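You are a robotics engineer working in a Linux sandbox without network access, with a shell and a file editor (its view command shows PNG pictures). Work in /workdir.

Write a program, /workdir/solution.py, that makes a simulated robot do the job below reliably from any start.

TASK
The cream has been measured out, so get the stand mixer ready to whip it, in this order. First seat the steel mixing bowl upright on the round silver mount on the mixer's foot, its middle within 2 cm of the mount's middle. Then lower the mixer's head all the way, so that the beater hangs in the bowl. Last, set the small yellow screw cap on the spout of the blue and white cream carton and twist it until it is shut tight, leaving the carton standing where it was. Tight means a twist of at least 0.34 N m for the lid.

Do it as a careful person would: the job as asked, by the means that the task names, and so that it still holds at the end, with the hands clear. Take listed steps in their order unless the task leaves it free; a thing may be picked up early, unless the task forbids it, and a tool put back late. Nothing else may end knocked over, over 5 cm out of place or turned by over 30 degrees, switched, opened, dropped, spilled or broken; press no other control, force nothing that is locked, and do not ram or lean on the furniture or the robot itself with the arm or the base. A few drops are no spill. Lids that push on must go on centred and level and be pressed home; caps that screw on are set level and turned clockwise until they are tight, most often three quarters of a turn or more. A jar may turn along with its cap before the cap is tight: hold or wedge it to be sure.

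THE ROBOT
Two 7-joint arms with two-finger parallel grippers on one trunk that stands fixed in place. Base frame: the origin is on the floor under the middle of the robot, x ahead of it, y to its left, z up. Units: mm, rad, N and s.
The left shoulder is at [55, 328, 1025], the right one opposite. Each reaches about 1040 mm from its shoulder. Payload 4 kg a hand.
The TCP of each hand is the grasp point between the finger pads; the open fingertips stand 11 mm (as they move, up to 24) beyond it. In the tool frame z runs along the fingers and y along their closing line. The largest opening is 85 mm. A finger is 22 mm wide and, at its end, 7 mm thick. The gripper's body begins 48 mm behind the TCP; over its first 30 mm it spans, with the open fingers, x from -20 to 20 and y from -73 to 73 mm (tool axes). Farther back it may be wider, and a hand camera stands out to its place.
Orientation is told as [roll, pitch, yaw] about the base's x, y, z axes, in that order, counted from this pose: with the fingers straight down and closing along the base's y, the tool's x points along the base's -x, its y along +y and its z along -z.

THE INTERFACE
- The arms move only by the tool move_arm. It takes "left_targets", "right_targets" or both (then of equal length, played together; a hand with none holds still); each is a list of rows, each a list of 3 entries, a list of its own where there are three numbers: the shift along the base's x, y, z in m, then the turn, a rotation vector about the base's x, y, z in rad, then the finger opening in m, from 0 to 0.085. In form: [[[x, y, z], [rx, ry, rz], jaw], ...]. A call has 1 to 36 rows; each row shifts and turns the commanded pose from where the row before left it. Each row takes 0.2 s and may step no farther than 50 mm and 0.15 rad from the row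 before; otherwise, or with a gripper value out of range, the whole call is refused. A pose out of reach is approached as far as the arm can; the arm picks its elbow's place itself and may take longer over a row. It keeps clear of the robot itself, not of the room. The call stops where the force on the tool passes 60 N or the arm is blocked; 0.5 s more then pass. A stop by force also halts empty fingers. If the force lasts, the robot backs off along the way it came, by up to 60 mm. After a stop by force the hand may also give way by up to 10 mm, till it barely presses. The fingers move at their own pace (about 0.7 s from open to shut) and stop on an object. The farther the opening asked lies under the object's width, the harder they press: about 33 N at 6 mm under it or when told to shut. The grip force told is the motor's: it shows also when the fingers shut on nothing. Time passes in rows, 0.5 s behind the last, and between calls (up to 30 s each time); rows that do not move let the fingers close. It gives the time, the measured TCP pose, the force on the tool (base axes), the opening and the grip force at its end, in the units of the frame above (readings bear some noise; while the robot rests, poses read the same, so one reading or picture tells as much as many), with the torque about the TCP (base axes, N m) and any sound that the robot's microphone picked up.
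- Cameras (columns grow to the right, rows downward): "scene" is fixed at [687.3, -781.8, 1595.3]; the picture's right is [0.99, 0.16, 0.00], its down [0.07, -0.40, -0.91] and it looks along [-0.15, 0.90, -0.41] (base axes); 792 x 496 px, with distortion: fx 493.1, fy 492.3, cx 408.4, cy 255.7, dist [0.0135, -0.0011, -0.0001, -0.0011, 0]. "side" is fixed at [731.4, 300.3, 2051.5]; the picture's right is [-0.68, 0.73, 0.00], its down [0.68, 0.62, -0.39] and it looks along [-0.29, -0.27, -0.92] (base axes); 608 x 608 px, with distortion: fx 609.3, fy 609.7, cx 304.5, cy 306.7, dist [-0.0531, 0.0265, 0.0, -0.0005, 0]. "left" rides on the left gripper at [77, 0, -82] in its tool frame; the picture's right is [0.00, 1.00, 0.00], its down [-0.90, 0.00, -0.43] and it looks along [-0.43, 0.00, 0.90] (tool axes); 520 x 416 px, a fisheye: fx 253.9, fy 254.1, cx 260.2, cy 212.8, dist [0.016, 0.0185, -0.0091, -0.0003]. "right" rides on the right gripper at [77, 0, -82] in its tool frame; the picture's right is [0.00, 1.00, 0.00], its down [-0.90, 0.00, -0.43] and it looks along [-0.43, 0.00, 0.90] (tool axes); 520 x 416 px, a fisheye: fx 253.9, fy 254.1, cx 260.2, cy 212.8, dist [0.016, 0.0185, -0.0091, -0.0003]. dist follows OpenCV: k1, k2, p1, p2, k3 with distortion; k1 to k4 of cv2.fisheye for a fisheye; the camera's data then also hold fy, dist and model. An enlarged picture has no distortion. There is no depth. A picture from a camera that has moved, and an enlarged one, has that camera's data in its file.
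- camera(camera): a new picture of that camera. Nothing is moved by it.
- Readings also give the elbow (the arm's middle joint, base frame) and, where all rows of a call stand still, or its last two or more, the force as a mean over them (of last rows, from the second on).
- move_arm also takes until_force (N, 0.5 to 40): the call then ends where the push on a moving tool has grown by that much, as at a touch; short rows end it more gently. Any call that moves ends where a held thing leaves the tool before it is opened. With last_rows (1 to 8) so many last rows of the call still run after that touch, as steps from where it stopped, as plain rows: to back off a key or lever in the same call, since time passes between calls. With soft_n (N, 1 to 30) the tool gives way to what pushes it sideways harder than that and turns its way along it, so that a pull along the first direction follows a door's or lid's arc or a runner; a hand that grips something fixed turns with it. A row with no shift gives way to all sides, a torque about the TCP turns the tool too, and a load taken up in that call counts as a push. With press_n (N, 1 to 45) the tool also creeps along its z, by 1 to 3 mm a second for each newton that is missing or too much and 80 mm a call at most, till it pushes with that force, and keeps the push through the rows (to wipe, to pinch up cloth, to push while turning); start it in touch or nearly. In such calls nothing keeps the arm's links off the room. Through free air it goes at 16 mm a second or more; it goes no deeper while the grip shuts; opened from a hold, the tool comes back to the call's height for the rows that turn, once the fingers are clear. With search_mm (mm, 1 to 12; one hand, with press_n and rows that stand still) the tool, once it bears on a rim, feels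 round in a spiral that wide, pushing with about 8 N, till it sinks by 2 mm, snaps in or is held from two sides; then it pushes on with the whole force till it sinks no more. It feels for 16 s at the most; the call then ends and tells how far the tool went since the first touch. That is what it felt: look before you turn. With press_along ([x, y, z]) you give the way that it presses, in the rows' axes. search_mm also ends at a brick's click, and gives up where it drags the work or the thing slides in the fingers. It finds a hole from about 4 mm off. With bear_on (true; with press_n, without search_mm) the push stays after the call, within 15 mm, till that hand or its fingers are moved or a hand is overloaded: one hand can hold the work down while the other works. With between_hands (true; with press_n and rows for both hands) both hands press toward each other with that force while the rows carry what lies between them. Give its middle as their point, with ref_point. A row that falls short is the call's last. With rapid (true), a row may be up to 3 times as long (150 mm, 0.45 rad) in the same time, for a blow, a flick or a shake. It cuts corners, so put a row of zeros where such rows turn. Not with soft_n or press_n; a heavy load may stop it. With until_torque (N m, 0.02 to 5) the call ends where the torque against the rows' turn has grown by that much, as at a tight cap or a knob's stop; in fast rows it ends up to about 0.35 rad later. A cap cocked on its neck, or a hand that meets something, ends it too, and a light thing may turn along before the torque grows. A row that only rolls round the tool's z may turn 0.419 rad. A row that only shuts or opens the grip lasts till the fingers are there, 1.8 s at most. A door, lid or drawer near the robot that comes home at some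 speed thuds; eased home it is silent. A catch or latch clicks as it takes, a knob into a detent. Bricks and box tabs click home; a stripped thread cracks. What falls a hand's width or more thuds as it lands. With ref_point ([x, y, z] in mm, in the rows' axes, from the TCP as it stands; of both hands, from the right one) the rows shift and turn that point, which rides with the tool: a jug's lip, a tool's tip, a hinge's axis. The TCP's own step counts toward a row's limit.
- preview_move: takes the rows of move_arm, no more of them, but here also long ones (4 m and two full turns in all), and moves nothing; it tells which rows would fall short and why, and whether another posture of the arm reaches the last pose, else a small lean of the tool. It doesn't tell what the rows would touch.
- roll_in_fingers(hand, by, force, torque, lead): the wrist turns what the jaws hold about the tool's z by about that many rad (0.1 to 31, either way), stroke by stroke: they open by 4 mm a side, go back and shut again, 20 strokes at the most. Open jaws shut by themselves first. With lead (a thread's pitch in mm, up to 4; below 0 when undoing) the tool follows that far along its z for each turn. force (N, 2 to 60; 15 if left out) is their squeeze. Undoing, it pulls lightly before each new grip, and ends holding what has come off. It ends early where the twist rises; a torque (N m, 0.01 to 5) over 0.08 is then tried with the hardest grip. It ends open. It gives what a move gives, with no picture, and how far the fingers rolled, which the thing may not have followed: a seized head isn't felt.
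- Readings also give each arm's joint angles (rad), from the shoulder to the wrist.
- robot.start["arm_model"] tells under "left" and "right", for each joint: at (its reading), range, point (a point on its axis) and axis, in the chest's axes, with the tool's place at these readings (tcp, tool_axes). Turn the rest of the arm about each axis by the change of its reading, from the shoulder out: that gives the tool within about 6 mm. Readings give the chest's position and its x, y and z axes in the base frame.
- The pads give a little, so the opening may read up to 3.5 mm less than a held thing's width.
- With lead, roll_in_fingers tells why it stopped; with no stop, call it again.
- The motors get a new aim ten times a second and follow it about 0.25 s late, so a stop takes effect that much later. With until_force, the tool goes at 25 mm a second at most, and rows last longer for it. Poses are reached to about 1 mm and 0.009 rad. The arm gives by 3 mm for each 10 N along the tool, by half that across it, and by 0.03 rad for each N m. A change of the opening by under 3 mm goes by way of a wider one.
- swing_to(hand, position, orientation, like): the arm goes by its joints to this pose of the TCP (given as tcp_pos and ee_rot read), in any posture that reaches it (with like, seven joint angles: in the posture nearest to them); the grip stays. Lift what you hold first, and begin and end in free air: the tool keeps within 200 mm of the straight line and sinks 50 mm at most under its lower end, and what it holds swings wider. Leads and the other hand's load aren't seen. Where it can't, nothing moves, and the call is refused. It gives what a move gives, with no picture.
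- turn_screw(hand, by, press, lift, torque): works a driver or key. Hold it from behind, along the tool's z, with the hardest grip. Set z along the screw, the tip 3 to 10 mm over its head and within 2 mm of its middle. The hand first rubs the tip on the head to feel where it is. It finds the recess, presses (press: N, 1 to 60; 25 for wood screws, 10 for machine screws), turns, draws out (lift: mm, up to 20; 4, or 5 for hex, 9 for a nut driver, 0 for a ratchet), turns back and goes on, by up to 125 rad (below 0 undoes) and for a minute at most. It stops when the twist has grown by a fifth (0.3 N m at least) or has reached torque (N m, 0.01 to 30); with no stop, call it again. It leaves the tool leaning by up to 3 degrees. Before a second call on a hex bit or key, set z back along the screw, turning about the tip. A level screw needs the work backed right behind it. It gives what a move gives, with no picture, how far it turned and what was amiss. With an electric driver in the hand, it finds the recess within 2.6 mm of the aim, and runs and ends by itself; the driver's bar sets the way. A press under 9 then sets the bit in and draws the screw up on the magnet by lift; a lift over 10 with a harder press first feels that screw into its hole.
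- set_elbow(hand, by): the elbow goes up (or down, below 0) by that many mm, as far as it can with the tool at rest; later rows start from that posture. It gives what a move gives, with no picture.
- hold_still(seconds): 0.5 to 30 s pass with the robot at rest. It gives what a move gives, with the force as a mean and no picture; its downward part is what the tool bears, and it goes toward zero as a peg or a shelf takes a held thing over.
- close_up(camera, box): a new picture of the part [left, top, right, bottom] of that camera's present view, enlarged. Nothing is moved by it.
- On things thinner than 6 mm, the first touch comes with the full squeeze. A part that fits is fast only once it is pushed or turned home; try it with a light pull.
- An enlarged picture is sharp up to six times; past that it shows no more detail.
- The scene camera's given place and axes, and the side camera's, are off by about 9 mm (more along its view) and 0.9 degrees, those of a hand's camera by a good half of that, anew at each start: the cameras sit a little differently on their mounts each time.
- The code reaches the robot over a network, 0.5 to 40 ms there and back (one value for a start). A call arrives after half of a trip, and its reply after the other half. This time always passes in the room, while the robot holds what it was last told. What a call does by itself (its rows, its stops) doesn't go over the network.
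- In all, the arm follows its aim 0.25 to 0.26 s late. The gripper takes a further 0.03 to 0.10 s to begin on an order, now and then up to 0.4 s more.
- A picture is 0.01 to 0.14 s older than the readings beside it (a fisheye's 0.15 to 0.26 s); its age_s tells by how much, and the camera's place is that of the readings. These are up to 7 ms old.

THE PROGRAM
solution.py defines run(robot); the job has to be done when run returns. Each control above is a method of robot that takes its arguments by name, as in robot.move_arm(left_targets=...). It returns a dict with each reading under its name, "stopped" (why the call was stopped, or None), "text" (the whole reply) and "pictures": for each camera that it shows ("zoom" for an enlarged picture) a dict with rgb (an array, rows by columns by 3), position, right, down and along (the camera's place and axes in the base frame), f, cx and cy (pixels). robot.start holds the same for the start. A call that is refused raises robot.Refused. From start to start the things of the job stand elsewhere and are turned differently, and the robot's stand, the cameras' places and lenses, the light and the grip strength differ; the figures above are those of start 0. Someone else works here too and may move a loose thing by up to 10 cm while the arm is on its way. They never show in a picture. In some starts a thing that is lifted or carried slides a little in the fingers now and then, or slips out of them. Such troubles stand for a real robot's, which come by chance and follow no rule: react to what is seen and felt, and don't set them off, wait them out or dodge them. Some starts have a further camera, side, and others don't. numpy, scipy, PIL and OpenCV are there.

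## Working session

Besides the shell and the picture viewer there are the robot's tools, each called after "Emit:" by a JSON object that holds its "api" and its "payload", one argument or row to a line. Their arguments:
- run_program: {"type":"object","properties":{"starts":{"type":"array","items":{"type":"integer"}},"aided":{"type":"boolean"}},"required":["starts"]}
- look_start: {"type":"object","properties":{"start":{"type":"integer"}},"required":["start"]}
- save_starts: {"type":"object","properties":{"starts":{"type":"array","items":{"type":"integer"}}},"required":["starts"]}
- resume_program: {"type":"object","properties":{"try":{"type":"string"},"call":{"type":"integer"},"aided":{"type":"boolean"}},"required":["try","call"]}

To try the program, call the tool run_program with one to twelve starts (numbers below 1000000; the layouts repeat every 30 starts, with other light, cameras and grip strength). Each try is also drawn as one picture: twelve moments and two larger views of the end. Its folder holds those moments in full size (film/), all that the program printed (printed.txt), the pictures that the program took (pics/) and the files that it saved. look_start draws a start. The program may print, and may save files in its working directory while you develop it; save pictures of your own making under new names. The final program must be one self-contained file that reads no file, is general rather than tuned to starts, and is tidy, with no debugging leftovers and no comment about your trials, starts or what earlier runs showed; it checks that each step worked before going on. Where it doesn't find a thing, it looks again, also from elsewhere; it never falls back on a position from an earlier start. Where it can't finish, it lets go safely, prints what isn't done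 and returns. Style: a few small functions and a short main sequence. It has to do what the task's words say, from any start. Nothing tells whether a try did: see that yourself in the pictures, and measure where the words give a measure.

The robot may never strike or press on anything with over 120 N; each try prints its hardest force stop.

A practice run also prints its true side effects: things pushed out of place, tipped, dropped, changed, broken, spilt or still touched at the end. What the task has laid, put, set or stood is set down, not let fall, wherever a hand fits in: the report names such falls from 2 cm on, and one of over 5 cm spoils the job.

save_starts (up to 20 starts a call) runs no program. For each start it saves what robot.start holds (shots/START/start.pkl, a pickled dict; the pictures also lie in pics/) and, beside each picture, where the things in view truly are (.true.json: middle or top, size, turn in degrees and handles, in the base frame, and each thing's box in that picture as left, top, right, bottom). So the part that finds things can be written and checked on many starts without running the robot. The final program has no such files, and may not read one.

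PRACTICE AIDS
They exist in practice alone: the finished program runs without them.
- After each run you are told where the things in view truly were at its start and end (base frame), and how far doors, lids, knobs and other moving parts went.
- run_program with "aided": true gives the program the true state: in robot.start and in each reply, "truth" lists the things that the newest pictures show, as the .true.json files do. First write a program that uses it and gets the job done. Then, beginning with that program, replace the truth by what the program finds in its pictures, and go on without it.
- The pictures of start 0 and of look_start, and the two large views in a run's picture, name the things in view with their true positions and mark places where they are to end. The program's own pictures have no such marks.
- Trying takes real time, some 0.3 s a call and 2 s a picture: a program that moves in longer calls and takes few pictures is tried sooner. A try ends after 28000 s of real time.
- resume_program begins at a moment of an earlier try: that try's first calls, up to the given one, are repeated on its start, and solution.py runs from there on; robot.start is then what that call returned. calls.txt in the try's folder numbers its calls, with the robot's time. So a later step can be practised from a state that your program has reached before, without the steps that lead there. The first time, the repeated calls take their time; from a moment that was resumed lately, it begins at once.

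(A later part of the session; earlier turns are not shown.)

```bash
cd /workdir && ls && wc -l src/*.py && cat src/a_head.py src/b_arm.py
```

```text
__pycache__
build.sh
cam.py
dev
dry.py
dry.sh
exp.sh
kin.py
m1.py
m2.py
m3.py
mont.py
my
pics
runs
shots
show.sh
solution.py
src
start0
summ.py
t1.py
t2.py
t3.py
t4.py
t5.py
t6.py
t7.py
tplan.py
tr.sh
truthlib.py
tsee.py
tv.py
  114 src/a_head.py
  172 src/b_arm.py
  153 src/c_see.py
  102 src/d_world.py
  186 src/e_plan.py
  253 src/f_steps.py
  980 total
"""Seat the mixer's bowl, lower its head, then screw the cap onto the cream carton.

Lengths are in mm and angles in rad. A thing's place is the middle of its underside.
"""
from itertools import combinations, product

import cv2
import numpy as np
from numpy import pi, radians
from numpy.linalg import norm
from scipy.optimize import least_squares
from scipy.sparse.csgraph import dijkstra
from scipy.spatial.distance import cdist
from scipy.spatial.transform import Rotation

UP, LEVEL = np.array([0.0, 0.0, 1.0]), np.array([1.0, 1.0, 0.0])

# The robot. HAND_PARTS lists capsules (end, end, radius) in the tool's frame.
UPPER_ARM, FOREARM, HAND = 420.8, 314.3, 309.5
JOINT_LOW = np.array([-2.0, -2.1, -3.0, 0.25, -3.0, -2.0, -3.0])
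JOINT_HIGH = np.array([2.0, 2.1, 3.0, 2.5, 3.0, 2.0, 3.0])
JOINT_SPREAD = np.array([0.4, 0.3, 0.1, 0.3, 0.4, 0.3, 0.3])
FINGERS_DOWN = np.diag([-1.0, 1.0, -1.0])
FINGER_TIP, PAD_HALF = 23.0, 11.0
HAND_PARTS = [((0, -22, -68), (0, 22, -68), 20), ((0, 0, -120), (0, 0, -200), 42),
              ((0, 0, -225), (0, 0, -310), 44), ((-42, 0, -88), (-42, 0, -103), 17),
              ((40, 0, -115), (82, 0, -93), 19), ((60, -30, -148), (60, 30, -148), 22)]
CAMERA_PLACE = np.array([77, 0, -82])
CAMERA_AXES = np.array([[0, 1, 0], [-0.9, 0, -0.43], [-0.43, 0, 0.9]]).T
FISHEYE_SIZE, FISHEYE_FOCUS = np.array([520, 416]), 254

# Lookouts: the wrist's distance and bearing from the shoulder, the hand's heading and its tilt.
INWARD, ASIDE, ACROSS = (150, -1.05, -0.2, 0.75), (150, 1.05, 0.2, 0.65), (150, 0.5, -0.8, 0.85)
LOOKOUTS = [INWARD, ASIDE, ACROSS, (200, 0.3, 1.3, 0.45), (350, 0, -0.9, 0.4),
            (350, -0.5, 0.3, 0.55), (350, 0.6, -0.3, 0.55)]

# The things. The mixer's frame lies on the worktop under the mount, with x to the mixer's front.
MOUNT_RADIUS, MOUNT_HEIGHT = 54.0, 41.0
HINGE, HEAD_BAR, HEAD_RAISED = np.array([-203.0, 0, 232]), np.array([302.0, 0, 56]), radians(50)
BOWL_RADIUS, BOWL_HEIGHT, BOWL_WEIGHT = 99.0, 150.0, 7.4
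CARTON_HALF, CARTON_TOP, SPOUT_TOP = 28.5, 122.0, 133.0
CAP_RADIUS, CAP_HEIGHT, CAP_SEATED = 13.5, 11.0, 128.5
TIGHT = 0.34


class Failed(Exception):
    """A step cannot be finished."""


# ---------------------------------------------------------------- geometry

def euler(order, *angles):
    """Rotation matrices from angles that may be arrays."""
    angles = np.stack(np.broadcast_arrays(*angles), -1)
    matrices = Rotation.from_euler(order, angles.reshape(-1, len(order))).as_matrix()
    return matrices.reshape(*angles.shape[:-1], 3, 3)


def aim(heading, tilt):
    """Tool axes: fingers raised by tilt from straight down toward heading, camera on top."""
    return euler("ZYZ", heading, pi - tilt, pi)


def toward(heading):
    return np.stack([np.cos(heading), np.sin(heading), np.zeros_like(heading)], -1)


def bearing(vector):
    return np.arctan2(vector[..., 1], vector[..., 0])


def wrap(angle):
    return (angle + pi) % (2 * pi) - pi


def choices(*values):
    """Every combination of the values, as one array for each."""
    return np.array(list(product(*values)), float).T


def solid(origin, axes, low, high, corner=0):
    """A box whose upright edges are rounded by corner."""
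    low, high = np.array(low, float), np.array(high, float)
    return origin + axes @ (low + high) / 2, axes, (high - low) / 2, corner


def distance(points, solids):
    """Signed distance from points to the nearest solid."""
    nearest = np.inf
    for centre, axes, half, corner in solids:
        out = abs((points - centre) @ axes) - half
        flat = out[..., :2] + corner
        flat = norm(flat.clip(0), axis=-1) + flat.max(-1).clip(None, 0) - corner
        outside = np.hypot(flat.clip(0), out[..., 2].clip(0))
        nearest = np.minimum(nearest, outside + np.maximum(flat, out[..., 2]).clip(None, 0))
    return nearest


def shortest_way(nodes, clear):
    """The nodes that lead from the first one to the second along clear lines."""
    costs = cdist(nodes, nodes)**1.5 + 0.6
    for _ in range(400):
        onward, way = dijkstra(costs, indices=1, return_predecessors=True)[1], [0]
        while onward[way[-1]] >= 0:
            way.append(onward[way[-1]])
        blocked = [(a, b) for a, b in zip(way, way[1:])
                   if not clear(np.linspace(nodes[a], nodes[b], 14)).all()]
        if not blocked and len(way) > 1:
            return nodes[way[1:]]
        for a, b in blocked:
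            costs[a, b] = costs[b, a] = np.inf
    raise Failed("an arm has no clear way")


# ---------------------------------------------------------------- the arms

class Arm:
    """One arm: its readings, a model of the room it takes up, and its moves."""

    def __init__(self, robot, name):
        self.robot, self.name, self.other = robot, name, None
        self.side = 1 if name == "left" else -1
        self.signs = np.array([-self.side, 1, self.side, 1, self.side, 1, self.side])
        base, shoulder = robot.start["arm_model"][name]["point"][:2]
        self.shoulder = np.add([*base[:2], shoulder[2]], robot.start["chest position"])
        self.jaw, self.camera_error, self.random = 85, np.zeros(6), np.random.default_rng(0)
        self.read(robot.start)

    def read(self, reply):
        self.pos, turn, joints, self.force, self.torque, self.opening = (
            np.array(reply[f"{self.name}_{key}"]) for key in
            ("tcp_pos", "ee_rot", "joint angles", "wrist_force", "ft_torque", "opening"))
        self.rot, self.joints = euler("xyz", *turn) @ FINGERS_DOWN, joints * self.signs
        if "left the tool" in str(reply["stopped"]):
            raise Failed(f"something has slipped out of the {self.name} hand")
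        return reply["stopped"]

    def posture(self, pos, rot):
        """Elbow-up joint angles for tool poses."""
        wrist = pos - HAND * rot[..., 2] - self.shoulder
        span = norm(wrist, axis=-1)
        bend = (span**2 - UPPER_ARM**2 - FOREARM**2) / (2 * UPPER_ARM * FOREARM)
        elbow = np.arccos(np.clip(bend, -1, 1))
        lean = np.arccos(wrist[..., 2] / span) - np.arcsin(FOREARM * np.sin(elbow) / span)
        m = euler("YZ", -lean - elbow, -bearing(wrist)) @ rot
        a, c = bearing(m[..., 2]), -bearing(m[..., 2, :])
        b, flip = np.arccos(np.clip(m[..., 2, 2], -1, 1)), abs(a) + abs(c) > pi
        return np.stack([bearing(wrist), lean, 0 * lean, elbow,
                         wrap(a + pi * flip), np.where(flip, -b, b), wrap(c + pi * flip)], -1)

    def chain(self, joints):
        """Elbow, wrist, tool place and tool axes at joint angles."""
        q = np.moveaxis(joints, -1, 0)
        upper = euler("ZYZ", *q[:3])
        fore = upper @ euler("Y", q[3])
        rot = fore @ euler("ZYZ", q[4], q[5], q[6] + pi)
        elbow = self.shoulder + UPPER_ARM * upper[..., 2]
        wrist = elbow + FOREARM * fore[..., 2]
        return elbow, wrist, wrist + HAND * rot[..., 2], rot

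    def balls(self, joints, jaw):
        """Centres and radii of balls that cover the hand and the arm."""
        parts, half, tip = list(HAND_PARTS), jaw / 2, 17 - 13 * (jaw / 85)**2.7
        for x, y in product((-1, 1), repeat=2):
            parts += [((5 * x, y * (half + 5), tip), (5 * x, y * (half + 7), -12), 7),
                      ((12 * x, y * (half + 8), -15), (12 * x, y * 13, -72), 8),
                      ((6 * x, y * (half + 24), -21), (6 * x, y * (54 + half / 4), -65), 9)]
        first, last, radii = (np.array(column, float) for column in zip(*parts))
        elbow, wrist, pos, rot = self.chain(joints)
        hand = np.linspace(first, last, 4).reshape(-1, 3) @ np.swapaxes(rot, -1, -2)
        links = [np.linspace(elbow, end, 8, axis=-2) for end in (wrist, self.shoulder)]
        return (np.concatenate([hand + pos[..., None, :], *links], -2),
                np.r_[np.tile(radii, 4), np.full(16, 50)])

    def gap(self, joints, jaw, other_balls):
        """Distance from this arm to the other one's balls."""
        centres, radii = self.balls(joints, jaw)
        gaps = [((cdist(c, other_balls[0]) - other_balls[1]).min(1) - radii).min()
                for c in centres.reshape(-1, len(radii), 3)]
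        return np.reshape(gaps, joints.shape[:-1])

    def clearance(self, joints, jaw, solids):
        centres, radii = self.balls(joints, jaw)
        return (distance(centres, solids) - radii).min(-1)

    def ease(self, pos, rot, jaw, solids):
        """How much room tool poses leave to the solids and to the ends of the joints, in mm."""
        joints = self.posture(pos, rot)
        spare = 80 * np.minimum(joints - JOINT_LOW, JOINT_HIGH - joints).min(-1)
        return np.minimum(spare, self.clearance(joints, jaw, solids))

    def follow(self, poses, jaw=None, step=10, rest=2, **options):
        """Move through poses in straight rows; returns why the arm was stopped, if it was."""
        self.jaw = self.jaw if jaw is None else jaw
        rows, poses = [], [(self.pos, self.rot), *poses]
        for (from_pos, from_rot), (pos, rot) in zip(poses, poses[1:]):
            shift, turn = pos - from_pos, Rotation.from_matrix(rot @ from_rot.T).as_rotvec()
            count = int(max(norm(shift), 150 * norm(turn)) / step) + 1
            rows += count * [[list(shift / count / 1000), list(turn / count), self.jaw / 1000]]
        rows += rest * [[[0, 0, 0], [0, 0, 0], self.jaw / 1000]]
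        for first in range(0, len(rows), 36):
            targets = {f"{self.name}_targets": rows[first:first + 36]}
            stopped = self.read(self.robot.move_arm(**targets, **options))
            if stopped:
                return stopped
        return None

    def move(self, pos, rot=None, **options):
        return self.follow([(pos, self.rot if rot is None else rot)], **options)

    def glide(self, pos, rot=None):
        """Move straight to a place where nothing should be in the way, going on after a mere jolt."""
        start = self.pos
        while norm(pos - start) > 1 and self.move(pos, rot, until_force=7):
            if norm(self.pos - start) < 4:
                raise Failed(f"something is in the {self.name} hand's way")
            start = self.pos

    def touch_down(self, depth, force=4):
        """Lower the tool till it meets something; tells whether it did."""
        return bool(self.move(self.pos - depth * UP, step=2, until_force=force))

    def grip(self, jaw):
        self.follow([], jaw, rest=3)

    def load(self, count=3):
        """Mean force and torque on the resting tool."""
        samples = []
        for _ in range(count):
            self.read(self.robot.hold_still(seconds=0.5))
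            samples.append((self.force, self.torque))
        return np.mean(samples, 0)

    def route(self, ends, spread, limits, solids, margin=30, postures=np.asarray):
        """Stops on a way between two ends, past the solids and the other arm.

        They are joint angles, or whatever the function postures turns into joint angles.
        """
        def room(nodes):
            joints = postures(nodes)
            return least(self.clearance(joints, self.opening, solids), self.gap(joints, self.opening, other))

        def clear(nodes):
            return room(nodes) > (end_rooms - 5 + margin * cdist(nodes, ends)).min(1).clip(None, margin)

        other, ends = self.other.balls(self.other.joints, self.other.opening), np.array(ends)
        end_rooms = room(ends)
        nodes = np.r_[ends, self.random.normal(np.linspace(*ends, 600), spread).clip(*limits)]
        return shortest_way(nodes[clear(nodes)], clear)

    def swing(self, joints):
        pos, rot = self.chain(joints)[2:]
        turn = Rotation.from_matrix(rot @ FINGERS_DOWN).as_euler("xyz")
        if self.read(self.robot.swing_to(hand=self.name, position=list(pos), orientation=list(turn),
                                         like=list(joints * self.signs))):
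            raise Failed(f"the {self.name} arm was stopped on its way")

    def way_out(self, pos, rot, solids):
        """A place in free air to which the tool has a clear straight way from a pose."""
        if self.clearance(self.posture(pos, rot), self.opening, solids) > 40:
            return pos
        ways = aim(*choices(radians(range(0, 360, 30)), radians(range(90, 181, 30))))[..., 2]
        eases = [self.ease(pos + far * ways, rot, self.opening, solids) for far in (15, 30, 60)]
        return pos + 60 * ways[np.argmax(least(*eases) + np.mean(eases, 0))]

    def travel(self, pos, rot, solids, tries=5):
        """Go to a pose through free air, in swings short enough to stay on the checked route."""
        self.glide(self.way_out(self.pos, self.rot, solids))
        ends = self.joints, self.posture(self.way_out(pos, rot, solids), rot)
        try:
            for goal in self.route(ends, JOINT_SPREAD, (JOINT_LOW, JOINT_HIGH), solids):
                count = int(abs(goal - self.joints).max() / 0.8) + 1
                for joints in np.linspace(self.joints, goal, count + 1)[1:]:
                    self.swing(joints)
        except self.robot.Refused:
            if tries == 1:
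                raise
            self.travel(pos, rot, solids, tries - 1)
        self.glide(pos, rot)

    def lookout(self, reach, direction, heading, tilt):
        """A pose high above the shoulder from which the hand camera overlooks the worktop."""
        rot = aim(self.side * heading, tilt)
        return self.shoulder + reach * toward(self.side * direction) + 600 * UP + HAND * rot[:, 2], rot
```

```bash
cd /workdir && cat src/c_see.py src/d_world.py
```

```text
# ---------------------------------------------------------------- seeing

class View:
    """An enlarged picture from a hand camera."""

    def __init__(self, arm, picture):
        self.arm, self.rgb, self.pos = arm, picture["rgb"], picture["position"]
        self.axes = np.column_stack([picture[key] for key in ("right", "down", "along")])
        self.lens = np.array([[picture["f"], 0, picture["cx"]], [0, picture["f"], picture["cy"]], UP])

    def pose(self):
        """The camera's place and axes, corrected for the way it sits on its mount."""
        shift, turn = np.split(self.arm.camera_error, 2)
        return self.pos + self.axes @ shift, self.axes @ euler("xyz", *turn / 500)

    def homography(self, origin, scale=1.0):
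        """Maps a level grid with that origin and cell size to pixels."""
        pos, axes = self.pose()
        return self.lens @ axes.T @ np.column_stack([*scale * np.eye(3)[:2], origin - pos])

    def ground(self, pixels, height):
        return cv2.perspectiveTransform(pixels[None], np.linalg.inv(self.homography(height * UP)))[0]


def shared_spots(views):
    """For pairs of views from different places, the pixels that show the same spot."""
    sift, matcher = cv2.SIFT_create(1200, contrastThreshold=0.02), cv2.BFMatcher()
    spots = [(view, *sift.detectAndCompute(view.rgb, None)) for view in views]
    for (a, a_spots, a_codes), (b, b_spots, b_codes) in combinations(spots, 2):
        if norm(a.pos - b.pos) > 50 and min(len(a_spots), len(b_spots)) > 10:
            pixels = [(a_spots[m.queryIdx].pt, b_spots[m.trainIdx].pt)
                      for m, rival in matcher.knnMatch(a_codes, b_codes, 2)
                      if m.distance < 0.7 * rival.distance]
            if len(pixels) > 10:
                yield a, b, *np.swapaxes(pixels, 0, 1)


def calibrate(arms, views):
    """Fit the cameras' mounting errors so that the worktop's pattern agrees; returns its height."""
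    def misfit(height):
        return np.concatenate([a.ground(p, height) - b.ground(q, height) for a, b, p, q in pairs])

    def residuals(values):
        arms[0].camera_error, arms[1].camera_error = values[1:7], values[7:]
        return np.r_[misfit(values[0])[fitting].ravel(), values[1:] / 4]

    pairs = list(shared_spots(views))
    height = max(range(600, 1100, 10), key=lambda z: np.sum(norm(misfit(z), axis=1) < 20))
    values = np.r_[height, np.zeros(12)]
    for tolerance in (40, 8, 2):
        fitting = norm(misfit(values[0]), axis=1) < tolerance
        values = least_squares(residuals, values, loss="cauchy", f_scale=tolerance / 4).x
    return values[0]


def brightness(logs):
    return logs.mean(-1)


def blueness(logs):
    return (logs[..., 2] - logs[..., 0]).clip(0.3, 1)


def yellowness(logs):
    return (logs[..., 1] - logs[..., 2]).clip(0.45, 1.2)


def smoothness(logs):
    grain = abs(logs - cv2.GaussianBlur(logs, None, 2)).mean(-1)
    return -cv2.GaussianBlur(grain.clip(0, 0.06), None, 2) * 20


def ring(radius):
    """A circle as complex points. Outlines run anticlockwise round the side with more of a tone."""
    return radius * np.exp(2j * pi * np.linspace(0, 1, 360))


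def line(*corners):
    return np.linspace(corners[:-1], corners[1:], 120, axis=1).ravel()


# A thing is known by outlines, each with its height and the tone that shows it.
OUTLINES = {
    "bowl": [(BOWL_HEIGHT, brightness, ring(BOWL_RADIUS + 1.5))],
    "handle": [(136, brightness, line(104 - 7j, 138 - 7j, 138 + 7j, 104 + 7j))],
    "mixer": [(MOUNT_HEIGHT, brightness, ring(MOUNT_RADIUS))],
    "foot": [(25, smoothness, line(-230 - 120j, 105 - 120j, 105 + 120j, -230 + 120j))],
    "carton": [(CARTON_TOP, blueness, CARTON_HALF * line(1 + 1j, -1 + 1j, -1 - 1j, 1 - 1j, 1 + 1j)),
               (CARTON_TOP + 1.5, blueness, ring(16)[::-1])],
    "cap": [(CAP_HEIGHT - 1, yellowness, ring(13)), (1, yellowness, ring(13))]}
LEAST_SCORE = {"bowl": 0.42, "mixer": 0.6, "carton": 0.38, "cap": 0.4}


def edge_map(views, tone, origin, cell, count):
    """Where, and which way, the tone rises on a level grid, from views taken at one place."""
    total, seen = np.zeros((count, count, 2), np.float32), 1e-6
    for view in views:
        image = tone(np.log(view.rgb + np.float32(20)))
        image = cv2.GaussianBlur(image, None, 0.6 * cell * view.lens[0, 0] / (view.pos - origin)[2])
        grid = cv2.warpPerspective(image, view.homography(origin, cell), (count, count),
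                                   flags=cv2.INTER_LINEAR | cv2.WARP_INVERSE_MAP, borderValue=np.nan)
        rise = np.dstack([cv2.Sobel(grid, -1, 1, 0), cv2.Sobel(grid, -1, 0, 1)])
        rise /= np.hypot(norm(rise, axis=2, keepdims=True), 0.6)
        total, seen = total + np.nan_to_num(rise), seen + np.isfinite(rise)
    return cv2.GaussianBlur(np.float32(total / seen), None, 0.9 / cell)


def stencil(outline, half):
    """Inward normals of an outline on a grid, with a total length of one."""
    grid = np.zeros((2 * half + 1, 2 * half + 1), np.complex64)
    cells = np.round((outline[1:] + outline[:-1]) / 2) + half * (1 + 1j)
    np.add.at(grid, (cells.imag.astype(int), cells.real.astype(int)), 1j * np.diff(outline))
    return np.dstack([grid.real, grid.imag]) / abs(grid).sum()


def match(name, shots, centre, reach, yaws, cell):
    """Score, place and yaw of a thing's best fit, as high as centre and within reach of it."""
    cells, scores = int(reach / cell), 0
    for height, tone, outline in OUTLINES[name]:
        half = int(abs(outline).max() / cell) + 2
        origin = centre + height * UP - (cells + half) * cell * LEVEL
        stencils = [stencil(outline * np.exp(1j * yaw) / cell, half) for yaw in yaws]
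        maps = [edge_map(views, tone, origin, cell, 2 * (cells + half) + 1) for views in shots]
        scores += np.array([[cv2.matchTemplate(m, s, cv2.TM_CCORR) for s in stencils] for m in maps])
    turn, row, column = np.unravel_index((scores.clip(0)**2).sum(0).argmax(), scores.shape[1:])
    place = centre + cell * np.array([column - cells, row - cells, 0])
    return scores[:, turn, row, column].max() / len(OUTLINES[name]), place, yaws[turn]


def photograph(arm, boxes):
    """A shot: views of parts of the hand camera's picture, taken once the arm has come to rest."""
    arm.load(1)
    replies = (arm.robot.close_up(camera=arm.name, box=list(map(int, box))) for box in boxes)
    return [View(arm, reply["pictures"]["zoom"]) for reply in replies]


def overview(arm):
    return photograph(arm, [(20, 80, 180, 290), (175, 60, 345, 250), (340, 80, 500, 290)])


def zoom(arm, target, radius):
    """A shot of a ball in the room; it is empty unless the hand camera looks down on that."""
    sight = target - arm.pos - arm.rot @ CAMERA_PLACE
    x, y, z = sight @ arm.rot @ CAMERA_AXES
    side = np.hypot(x, y)
    pixel = FISHEYE_SIZE / 2 + FISHEYE_FOCUS * np.arctan2(side, z) * np.array([x, y]) / side
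    if np.any(abs(pixel / FISHEYE_SIZE - 0.5) > 0.46) or sight[2] > -0.4 * norm(sight):
        return []
    half = np.clip(FISHEYE_FOCUS * radius / np.hypot(side, z), 40, 125)
    pixel = np.clip(pixel, half + 15, FISHEYE_SIZE - half - 15)
    return photograph(arm, [(*pixel - half, *pixel + half)])


class Kitchen:
    """What is known of the worktop and of the things on it."""

    def __init__(self, robot):
        self.arms = left, right = Arm(robot, "left"), Arm(robot, "right")
        left.other, right.other = right, left
        self.worktop = self.mixer = self.bowl = self.carton = self.cap = self.unseen = None
        self.yaws, self.head_angle = {}, HEAD_RAISED

    def head_frame(self, angle):
        return self.mixer + euler("Z", self.yaws["mixer"]) @ HINGE, euler("ZY", self.yaws["mixer"], -angle)

    def bowl_offset(self):
        return norm((self.bowl - self.mixer) * LEVEL)

    def cap_on_spout(self):
        return norm(self.cap - self.carton - CAP_SEATED * UP) < 6

    def fence_off(self):
        """Take the worktop behind and beyond the bowl, where the job has no business, as occupied."""
        axes = euler("Z", bearing(self.mixer))
        axes[:, 1] *= np.sign(self.bowl @ axes[:, 1])
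        depth, aside, _ = self.bowl @ axes
        self.unseen = solid(self.worktop * UP, axes, (depth + 60, max(aside + 40, 190), 0),
                            (depth + 700, aside + 700, 320))

    def solids(self, *without):
        """Everything that the arms keep clear of, but for the named parts."""
        parts = {"worktop": solid(self.worktop * UP, np.eye(3), (-2e3, -2e3, -2e3), (2e3, 2e3, 0)),
                 "unseen": self.unseen}
        if self.mixer is not None:
            body, head = (self.mixer, euler("Z", self.yaws["mixer"])), self.head_frame(self.head_angle)
            parts.update(foot=solid(*body, (-240, -122, 0), (107, 122, 40), 30),
                         column=solid(*body, (-235, -48, 0), (-115, 48, 232), 15),
                         head=solid(*head, (-48, -63, 0), (275, 63, 116), 10),
                         dial=solid(*head, (20, 60, 26), (80, 90, 86)),
                         hub=solid(*head, (162, -43, -24), (248, 43, 0), 43),
                         beater=solid(head[0], head[1] @ euler("Y", pi / 2),
                                      (65, -59, 200), (180, 59, 210), 35),
                         bar=solid(*head, (275, -39, 51), (308, 39, 61), 10))
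        if self.bowl is not None:
            body = self.bowl, euler("Z", self.yaws["bowl"])
            parts.update(bowl=solid(*body, (-100, -100, 20), (100, 100, BOWL_HEIGHT), 100),
                         handle=solid(*body, (90, -7, 55), (138, 7, 140)))
        if self.carton is not None:
            parts.update(carton=solid(self.carton, euler("Z", self.yaws["carton"]),
                                      (-29, -29, 0), (29, 29, CARTON_TOP), 3),
                         spout=solid(self.carton, np.eye(3), (-14, -14, 0), (14, 14, 138), 14))
        return [part for name, part in parts.items() if part and name not in without]

    def note(self, name, shots, centres, reach):
        """Take a thing's place from the shots; tells whether they show it."""
        turns = radians(range(-40, 50, 10)) if name == "carton" else np.zeros(1)
        score, place, yaw = max((match(name, shots, centre, reach, turns, 2) for centre in centres),
                                key=lambda found: found[0])
        if score < LEAST_SCORE[name]:
            return False
        if name in ("carton", "cap"):
            _, place, self.yaws[name] = match(name, shots, place, 5, yaw + turns / 6, 0.4)
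        elif reach > 100:
            part, cell = ("handle", 2) if name == "bowl" else ("foot", 4)
            self.yaws[name] = match(part, shots, place, 4, radians(range(-180, 180)), cell)[2]
        setattr(self, name, place)
        return True

    def glance(self, name, reach=12):
        """Measure a thing afresh with the hands where they are; tells whether it is still there."""
        place, (height, _, outline) = getattr(self, name), OUTLINES[name][0]
        target, size = place + height * UP, 1.4 * abs(outline).max() + reach
        return any(self.note(name, [zoom(arm, target, size)], [place], reach)
                   for arm in sorted(self.arms, key=lambda arm: norm(arm.pos - target)))

    def confirm(self, name, reach=12):
        if not self.glance(name, reach):
            raise Failed(f"the {name} is not where it was expected")

    def search(self, names, shots=()):
        """Look for things all over the worktop, from one lookout after the other."""
        shots, lookouts = list(shots), list(product(LOOKOUTS, self.arms))[len(shots):]
        while names:
            if len(shots) >= 4:
                middle = np.array([500, 0, self.worktop])
                levels = {"bowl": [middle, middle + MOUNT_HEIGHT * UP]}
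                names = [n for n in names if not self.note(n, shots, levels.get(n, [middle]), 800)]
            if names and not lookouts:
                raise Failed(f"the {names[0]} is nowhere to be seen")
            if names:
                lookout, arm = lookouts.pop(0)
                known = lookout[0] < 200 or "mixer" not in names
                if known and arm.ease(*arm.lookout(*lookout), arm.jaw, self.solids()) > 5:
                    self.park(arm, lookout)
                    shots.append(overview(arm))

    def find(self, *names):
        self.search([name for name in names if not self.glance(name)])

    def park(self, arm, lookout=ASIDE):
        pos, rot = arm.lookout(*lookout)
        if norm(pos - arm.pos) > 10:
            arm.travel(pos, rot, self.solids())
```

```bash
cd /workdir && cat src/e_plan.py
```

```text
def best(what, ease, cost, enough=20):
    """Index of the cheapest choice among those with the most room, up to enough of it."""
    index = np.argmax(np.minimum(ease, enough) - cost - 50 * (ease < 0))
    if ease[index] < -4:
        raise Failed(f"there is no room to {what}")
    return index


def least(*eases):
    return np.min(np.broadcast_arrays(*eases), 0)


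# ---------------------------------------------------------------- the bowl

RIM_DEPTH, RIM_JAW, CARRY_HEIGHT = 16, 30, MOUNT_HEIGHT + 40


def rim_grasp(bowl, heading, tilt, side):
    """Tool pose that pinches the bowl's wall, with the bowl to the hand's left (1) or right (-1)."""
    pos = bowl + BOWL_RADIUS * toward(heading - side * pi / 2) + (BOWL_HEIGHT - RIM_DEPTH) * UP
    return pos, aim(heading, tilt)


def plan_bowl_release(kitchen, arm):
    """The hand's heading, tilt and side with which it best fits under the raised head."""
    heading, tilt, side = choices(radians(range(-180, 180, 6)), radians([25, 32, 39, 46]), (1, -1))
    pos, rot = rim_grasp(kitchen.mixer + MOUNT_HEIGHT * UP, heading, tilt, side)
    solids = kitchen.solids("bowl", "handle")
    ease = least(*(arm.ease(pos + lift * UP, rot, RIM_JAW, solids) for lift in (0, 45)))
    i = best("seat the bowl", ease, 20 * tilt + norm(pos - kitchen.bowl, axis=1) / 25)
    return heading[i], tilt[i], side[i]


def bowl_outline(place, yaw):
    """Points round the bowl's wall and at the end of its handle."""
    ring = BOWL_RADIUS * toward(radians(range(0, 360, 15)))
    points = np.r_[ring, [[138, 0, 0]]] + 60 * UP
    return place[..., None, :] + points @ euler("Z", -yaw)


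def plan_bowl_pick(kitchen, arm, last_heading, tilt, side):
    """The hand's heading for taking up the bowl, and a place to carry the bowl by."""
    inward, aside = kitchen.unseen[1].T[:2]
    turn, across, back = choices(radians(range(-120, 121, 10)), (20, 70, 120, 180), (5, 50))
    first, last = kitchen.bowl * [1, 1, 0] + kitchen.mixer * UP, kitchen.mixer
    detour = -np.outer(across, aside) - np.outer(back, inward)
    via = first + detour * min(1, norm(last - first) / 250)**2
    heading, solids = last_heading - turn, kitchen.solids("bowl", "handle")
    pos, rot = rim_grasp(kitchen.bowl, heading, tilt, side)
    eases = [arm.ease(pos + lift * UP, rot, RIM_JAW, solids) + 10 for lift in (0, CARRY_HEIGHT)]
    eases.append(100 * (abs(wrap(heading - side * pi / 2 - kitchen.yaws["bowl"])) - 0.5))
    tall = kitchen.solids("bowl", "handle", "foot", "worktop")
    for part in np.linspace(0, 1, 9):
        place = via + part * (last - via)
        pose = rim_grasp(place + CARRY_HEIGHT * UP, heading + part * turn, tilt, side)
        outline = bowl_outline(place, kitchen.yaws["bowl"] + part * turn)
        early = bowl_outline(first + part * (via - first), kitchen.yaws["bowl"])
        eases += [arm.ease(*pose, 5, solids), distance(outline, tall).min(-1) + 5,
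                  distance(early, [s for s in tall if s is not kitchen.unseen]).min(-1) + 5]
    crowding = sum((150 - norm((outline[:, -1] - thing)[:, :2], axis=1)).clip(0)
                   for thing in (kitchen.carton, kitchen.cap))
    i = best("carry the bowl", least(*eases), 4 * abs(turn) + crowding / 12 + (across + back) / 80)
    return heading[i], via[i]


# ---------------------------------------------------------------- the head

BAR_JAW = 38


def bar_grasp(kitchen, angle, swerve, lag, roll):
    """Tool pose with a finger above and one below the handle bar of the head, raised by angle.

    The hand points at the head's face when swerve is 0 and along the bar when it is a quarter
    turn; lag is the part of the head's turn that the hand doesn't share.
    """
    hinge, axes = kitchen.head_frame(angle)
    rot = euler("ZYZ", kitchen.yaws["mixer"], -angle * (1 - lag), swerve) @ euler("YZ", -pi / 2, roll)
    bar = hinge + axes @ HEAD_BAR + np.multiply.outer(24 * np.sin(swerve)**3, axes[:, 1])
    return bar - 4 * rot[..., 2], rot


def plan_head(kitchen):
    """The arm and the grasp with which to lead the head all the way down."""
    index, *grasp = choices((0, 1), radians(range(-90, 91, 10)), (0, 0.3, 0.6), (-pi / 2, pi / 2))
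    swerve, lag, _ = grasp
    raised, eases = kitchen.head_angle, [np.where(lag * abs(swerve) < 0.35, 50, -50)]
    for kitchen.head_angle in np.linspace(0, raised, 6):
        pos, rot = bar_grasp(kitchen, kitchen.head_angle, *grasp)
        back = 55 * rot[..., 2] * (kitchen.head_angle in (0, raised))
        for place in (pos, pos - back):
            solids = kitchen.solids("bar", "head")
            eases.append(np.choose(index.astype(int),
                                   [arm.ease(place, rot, BAR_JAW, solids) for arm in kitchen.arms]))
    slant = abs(wrap(bearing(rot[..., 2]) - bearing(kitchen.mixer)))
    i = best("lower the head", least(*eases), 5 * lag + 8 * slant, enough=30)
    return kitchen.arms[int(index[i])], [value[i] for value in grasp]


# ---------------------------------------------------------------- the cap

CAP_JAW, HOVER, CAP_CARRIED, TWIST_STEP = 38, 45, SPOUT_TOP + 25, 0.06


def cap_grasp(cap, heading, tilt):
    """Tool pose whose lowest fingertip corners lie just above the underside of a level cap."""
    rot, ahead = aim(heading, tilt), np.minimum(PAD_HALF, 1.8 / np.tan(tilt + 1e-3))
    corner = cap + 1.5 * UP - np.expand_dims(ahead, -1) * toward(heading)
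    return corner - rot @ [-PAD_HALF, 0, FINGER_TIP], rot


def carton_grasp(kitchen, heading, tilt, height, back=0):
    """Tool pose that holds the carton's sides, or stands back from that."""
    rot = aim(heading, tilt)
    return kitchen.carton + np.multiply.outer(height, UP) - np.expand_dims(back, -1) * rot[..., 2], rot


def carton_wait(kitchen, heading, *hold):
    """Tool pose short of the carton, and short of the cap that the other hand has yet to fetch."""
    beyond_cap = toward(heading) @ (kitchen.carton - kitchen.cap)
    return carton_grasp(kitchen, heading, *hold, np.clip(beyond_cap + 130, 65, 220))


HEADINGS, TILTS = radians(range(-180, 180, 10)), radians(range(0, 51, 5))


def cap_room(kitchen, arm, cap, *without):
    """Room for the hand on and above a cap by tilt and heading, as a function of the other arm."""
    pos, rot = cap_grasp(cap, *np.meshgrid(HEADINGS, TILTS))
    solids, places = kitchen.solids("worktop", *without), np.array([pos, pos + HOVER * UP])
    low, high = arm.ease(places, rot, CAP_JAW, solids)
    ease, joints = least(low, high + 8), arm.posture(places, rot)

    def beside(*other_pose):
        room, usable, balls = ease.copy(), ease > -4, arm.other.balls(arm.other.posture(*other_pose), 75)
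        room[usable] = least(ease[usable], *arm.gap(joints[:, usable], CAP_JAW, balls) - 8)
        return room

    return beside


def carton_holds(kitchen, arm):
    """The better ways to hold the carton from the side, each with its room and its cost.

    Twisting wedges a carton that is held askew one way; the other way, it first turns it square.
    """
    holds = choices(radians(range(-180, 180, 6)), radians([82, 70, 58]), (40, 60))
    pos, rot = carton_grasp(kitchen, *holds)
    solids = kitchen.solids("carton", "spout")
    askew = wrap(4 * (kitchen.yaws["carton"] - holds[0])) / 4
    apart = norm(pos - HAND * rot[..., 2] - arm.other.shoulder, axis=1)
    way_in = np.linspace(carton_wait(kitchen, *holds)[0], pos, 4)
    ease = least(*arm.ease(way_in, rot, 85, solids), 200 * (0.52 - abs(askew + 0.05)), apart - 210)
    cost = 20 * askew**2 + 30 * askew.clip(0) + (400 - apart).clip(0) / 20
    return [(holds[:, i], ease[i], cost[i])
            for i in np.argsort(cost - ease.clip(None, 15))[:30] if ease[i] > -4]


def plan_twist(pick, twist):
    """Room, cost, tilt, first heading and stroke, from the room at the loose cap and the spout."""
    steps = np.arange(4, 13)[:, None, None]
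    room = np.minimum.accumulate([np.roll(twist, step, 1) for step in range(13)])[4:].clip(None, 18)
    pick = pick.max(1, keepdims=True).clip(None, 12)
    cost = 12 * abs(TILTS[:, None] - 0.15) + 50 / steps + abs(HEADINGS - 0.1 * steps) - room - pick
    k, row, column = index = np.unravel_index(cost.argmin(), cost.shape)
    return min(room[index], pick[row, 0]), cost[index], TILTS[row], HEADINGS[column], radians(10 * k + 40)


def plan_cap(kitchen):
    """The twisting arm, its heading at the loose cap, its twist, and the other arm's hold."""
    plans = []
    for arm in kitchen.arms:
        at_spout = cap_room(kitchen, arm, kitchen.carton + CAP_SEATED * UP, "carton", "spout")
        at_cap = at_spout if kitchen.cap_on_spout() else cap_room(kitchen, arm, kitchen.cap)
        for hold, hold_room, hold_cost in carton_holds(kitchen, arm.other):
            pick = at_cap(*carton_wait(kitchen, *hold))
            room, cost, *twist = plan_twist(pick, at_spout(*carton_grasp(kitchen, *hold)))
            merit = pick[TILTS == twist[0]][0].clip(None, 20) - 2 * abs(wrap(HEADINGS - twist[1]))
            plans.append((min(room, hold_room), cost + hold_cost - min(hold_room, 15),
                          arm, HEADINGS[merit.argmax()], twist, hold))
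    if not plans:
        raise Failed("there is no room to hold the carton")
    rooms, costs = np.array([plan[:2] for plan in plans]).T
    return plans[best("screw on the cap", rooms, costs, enough=0)][2:]
```

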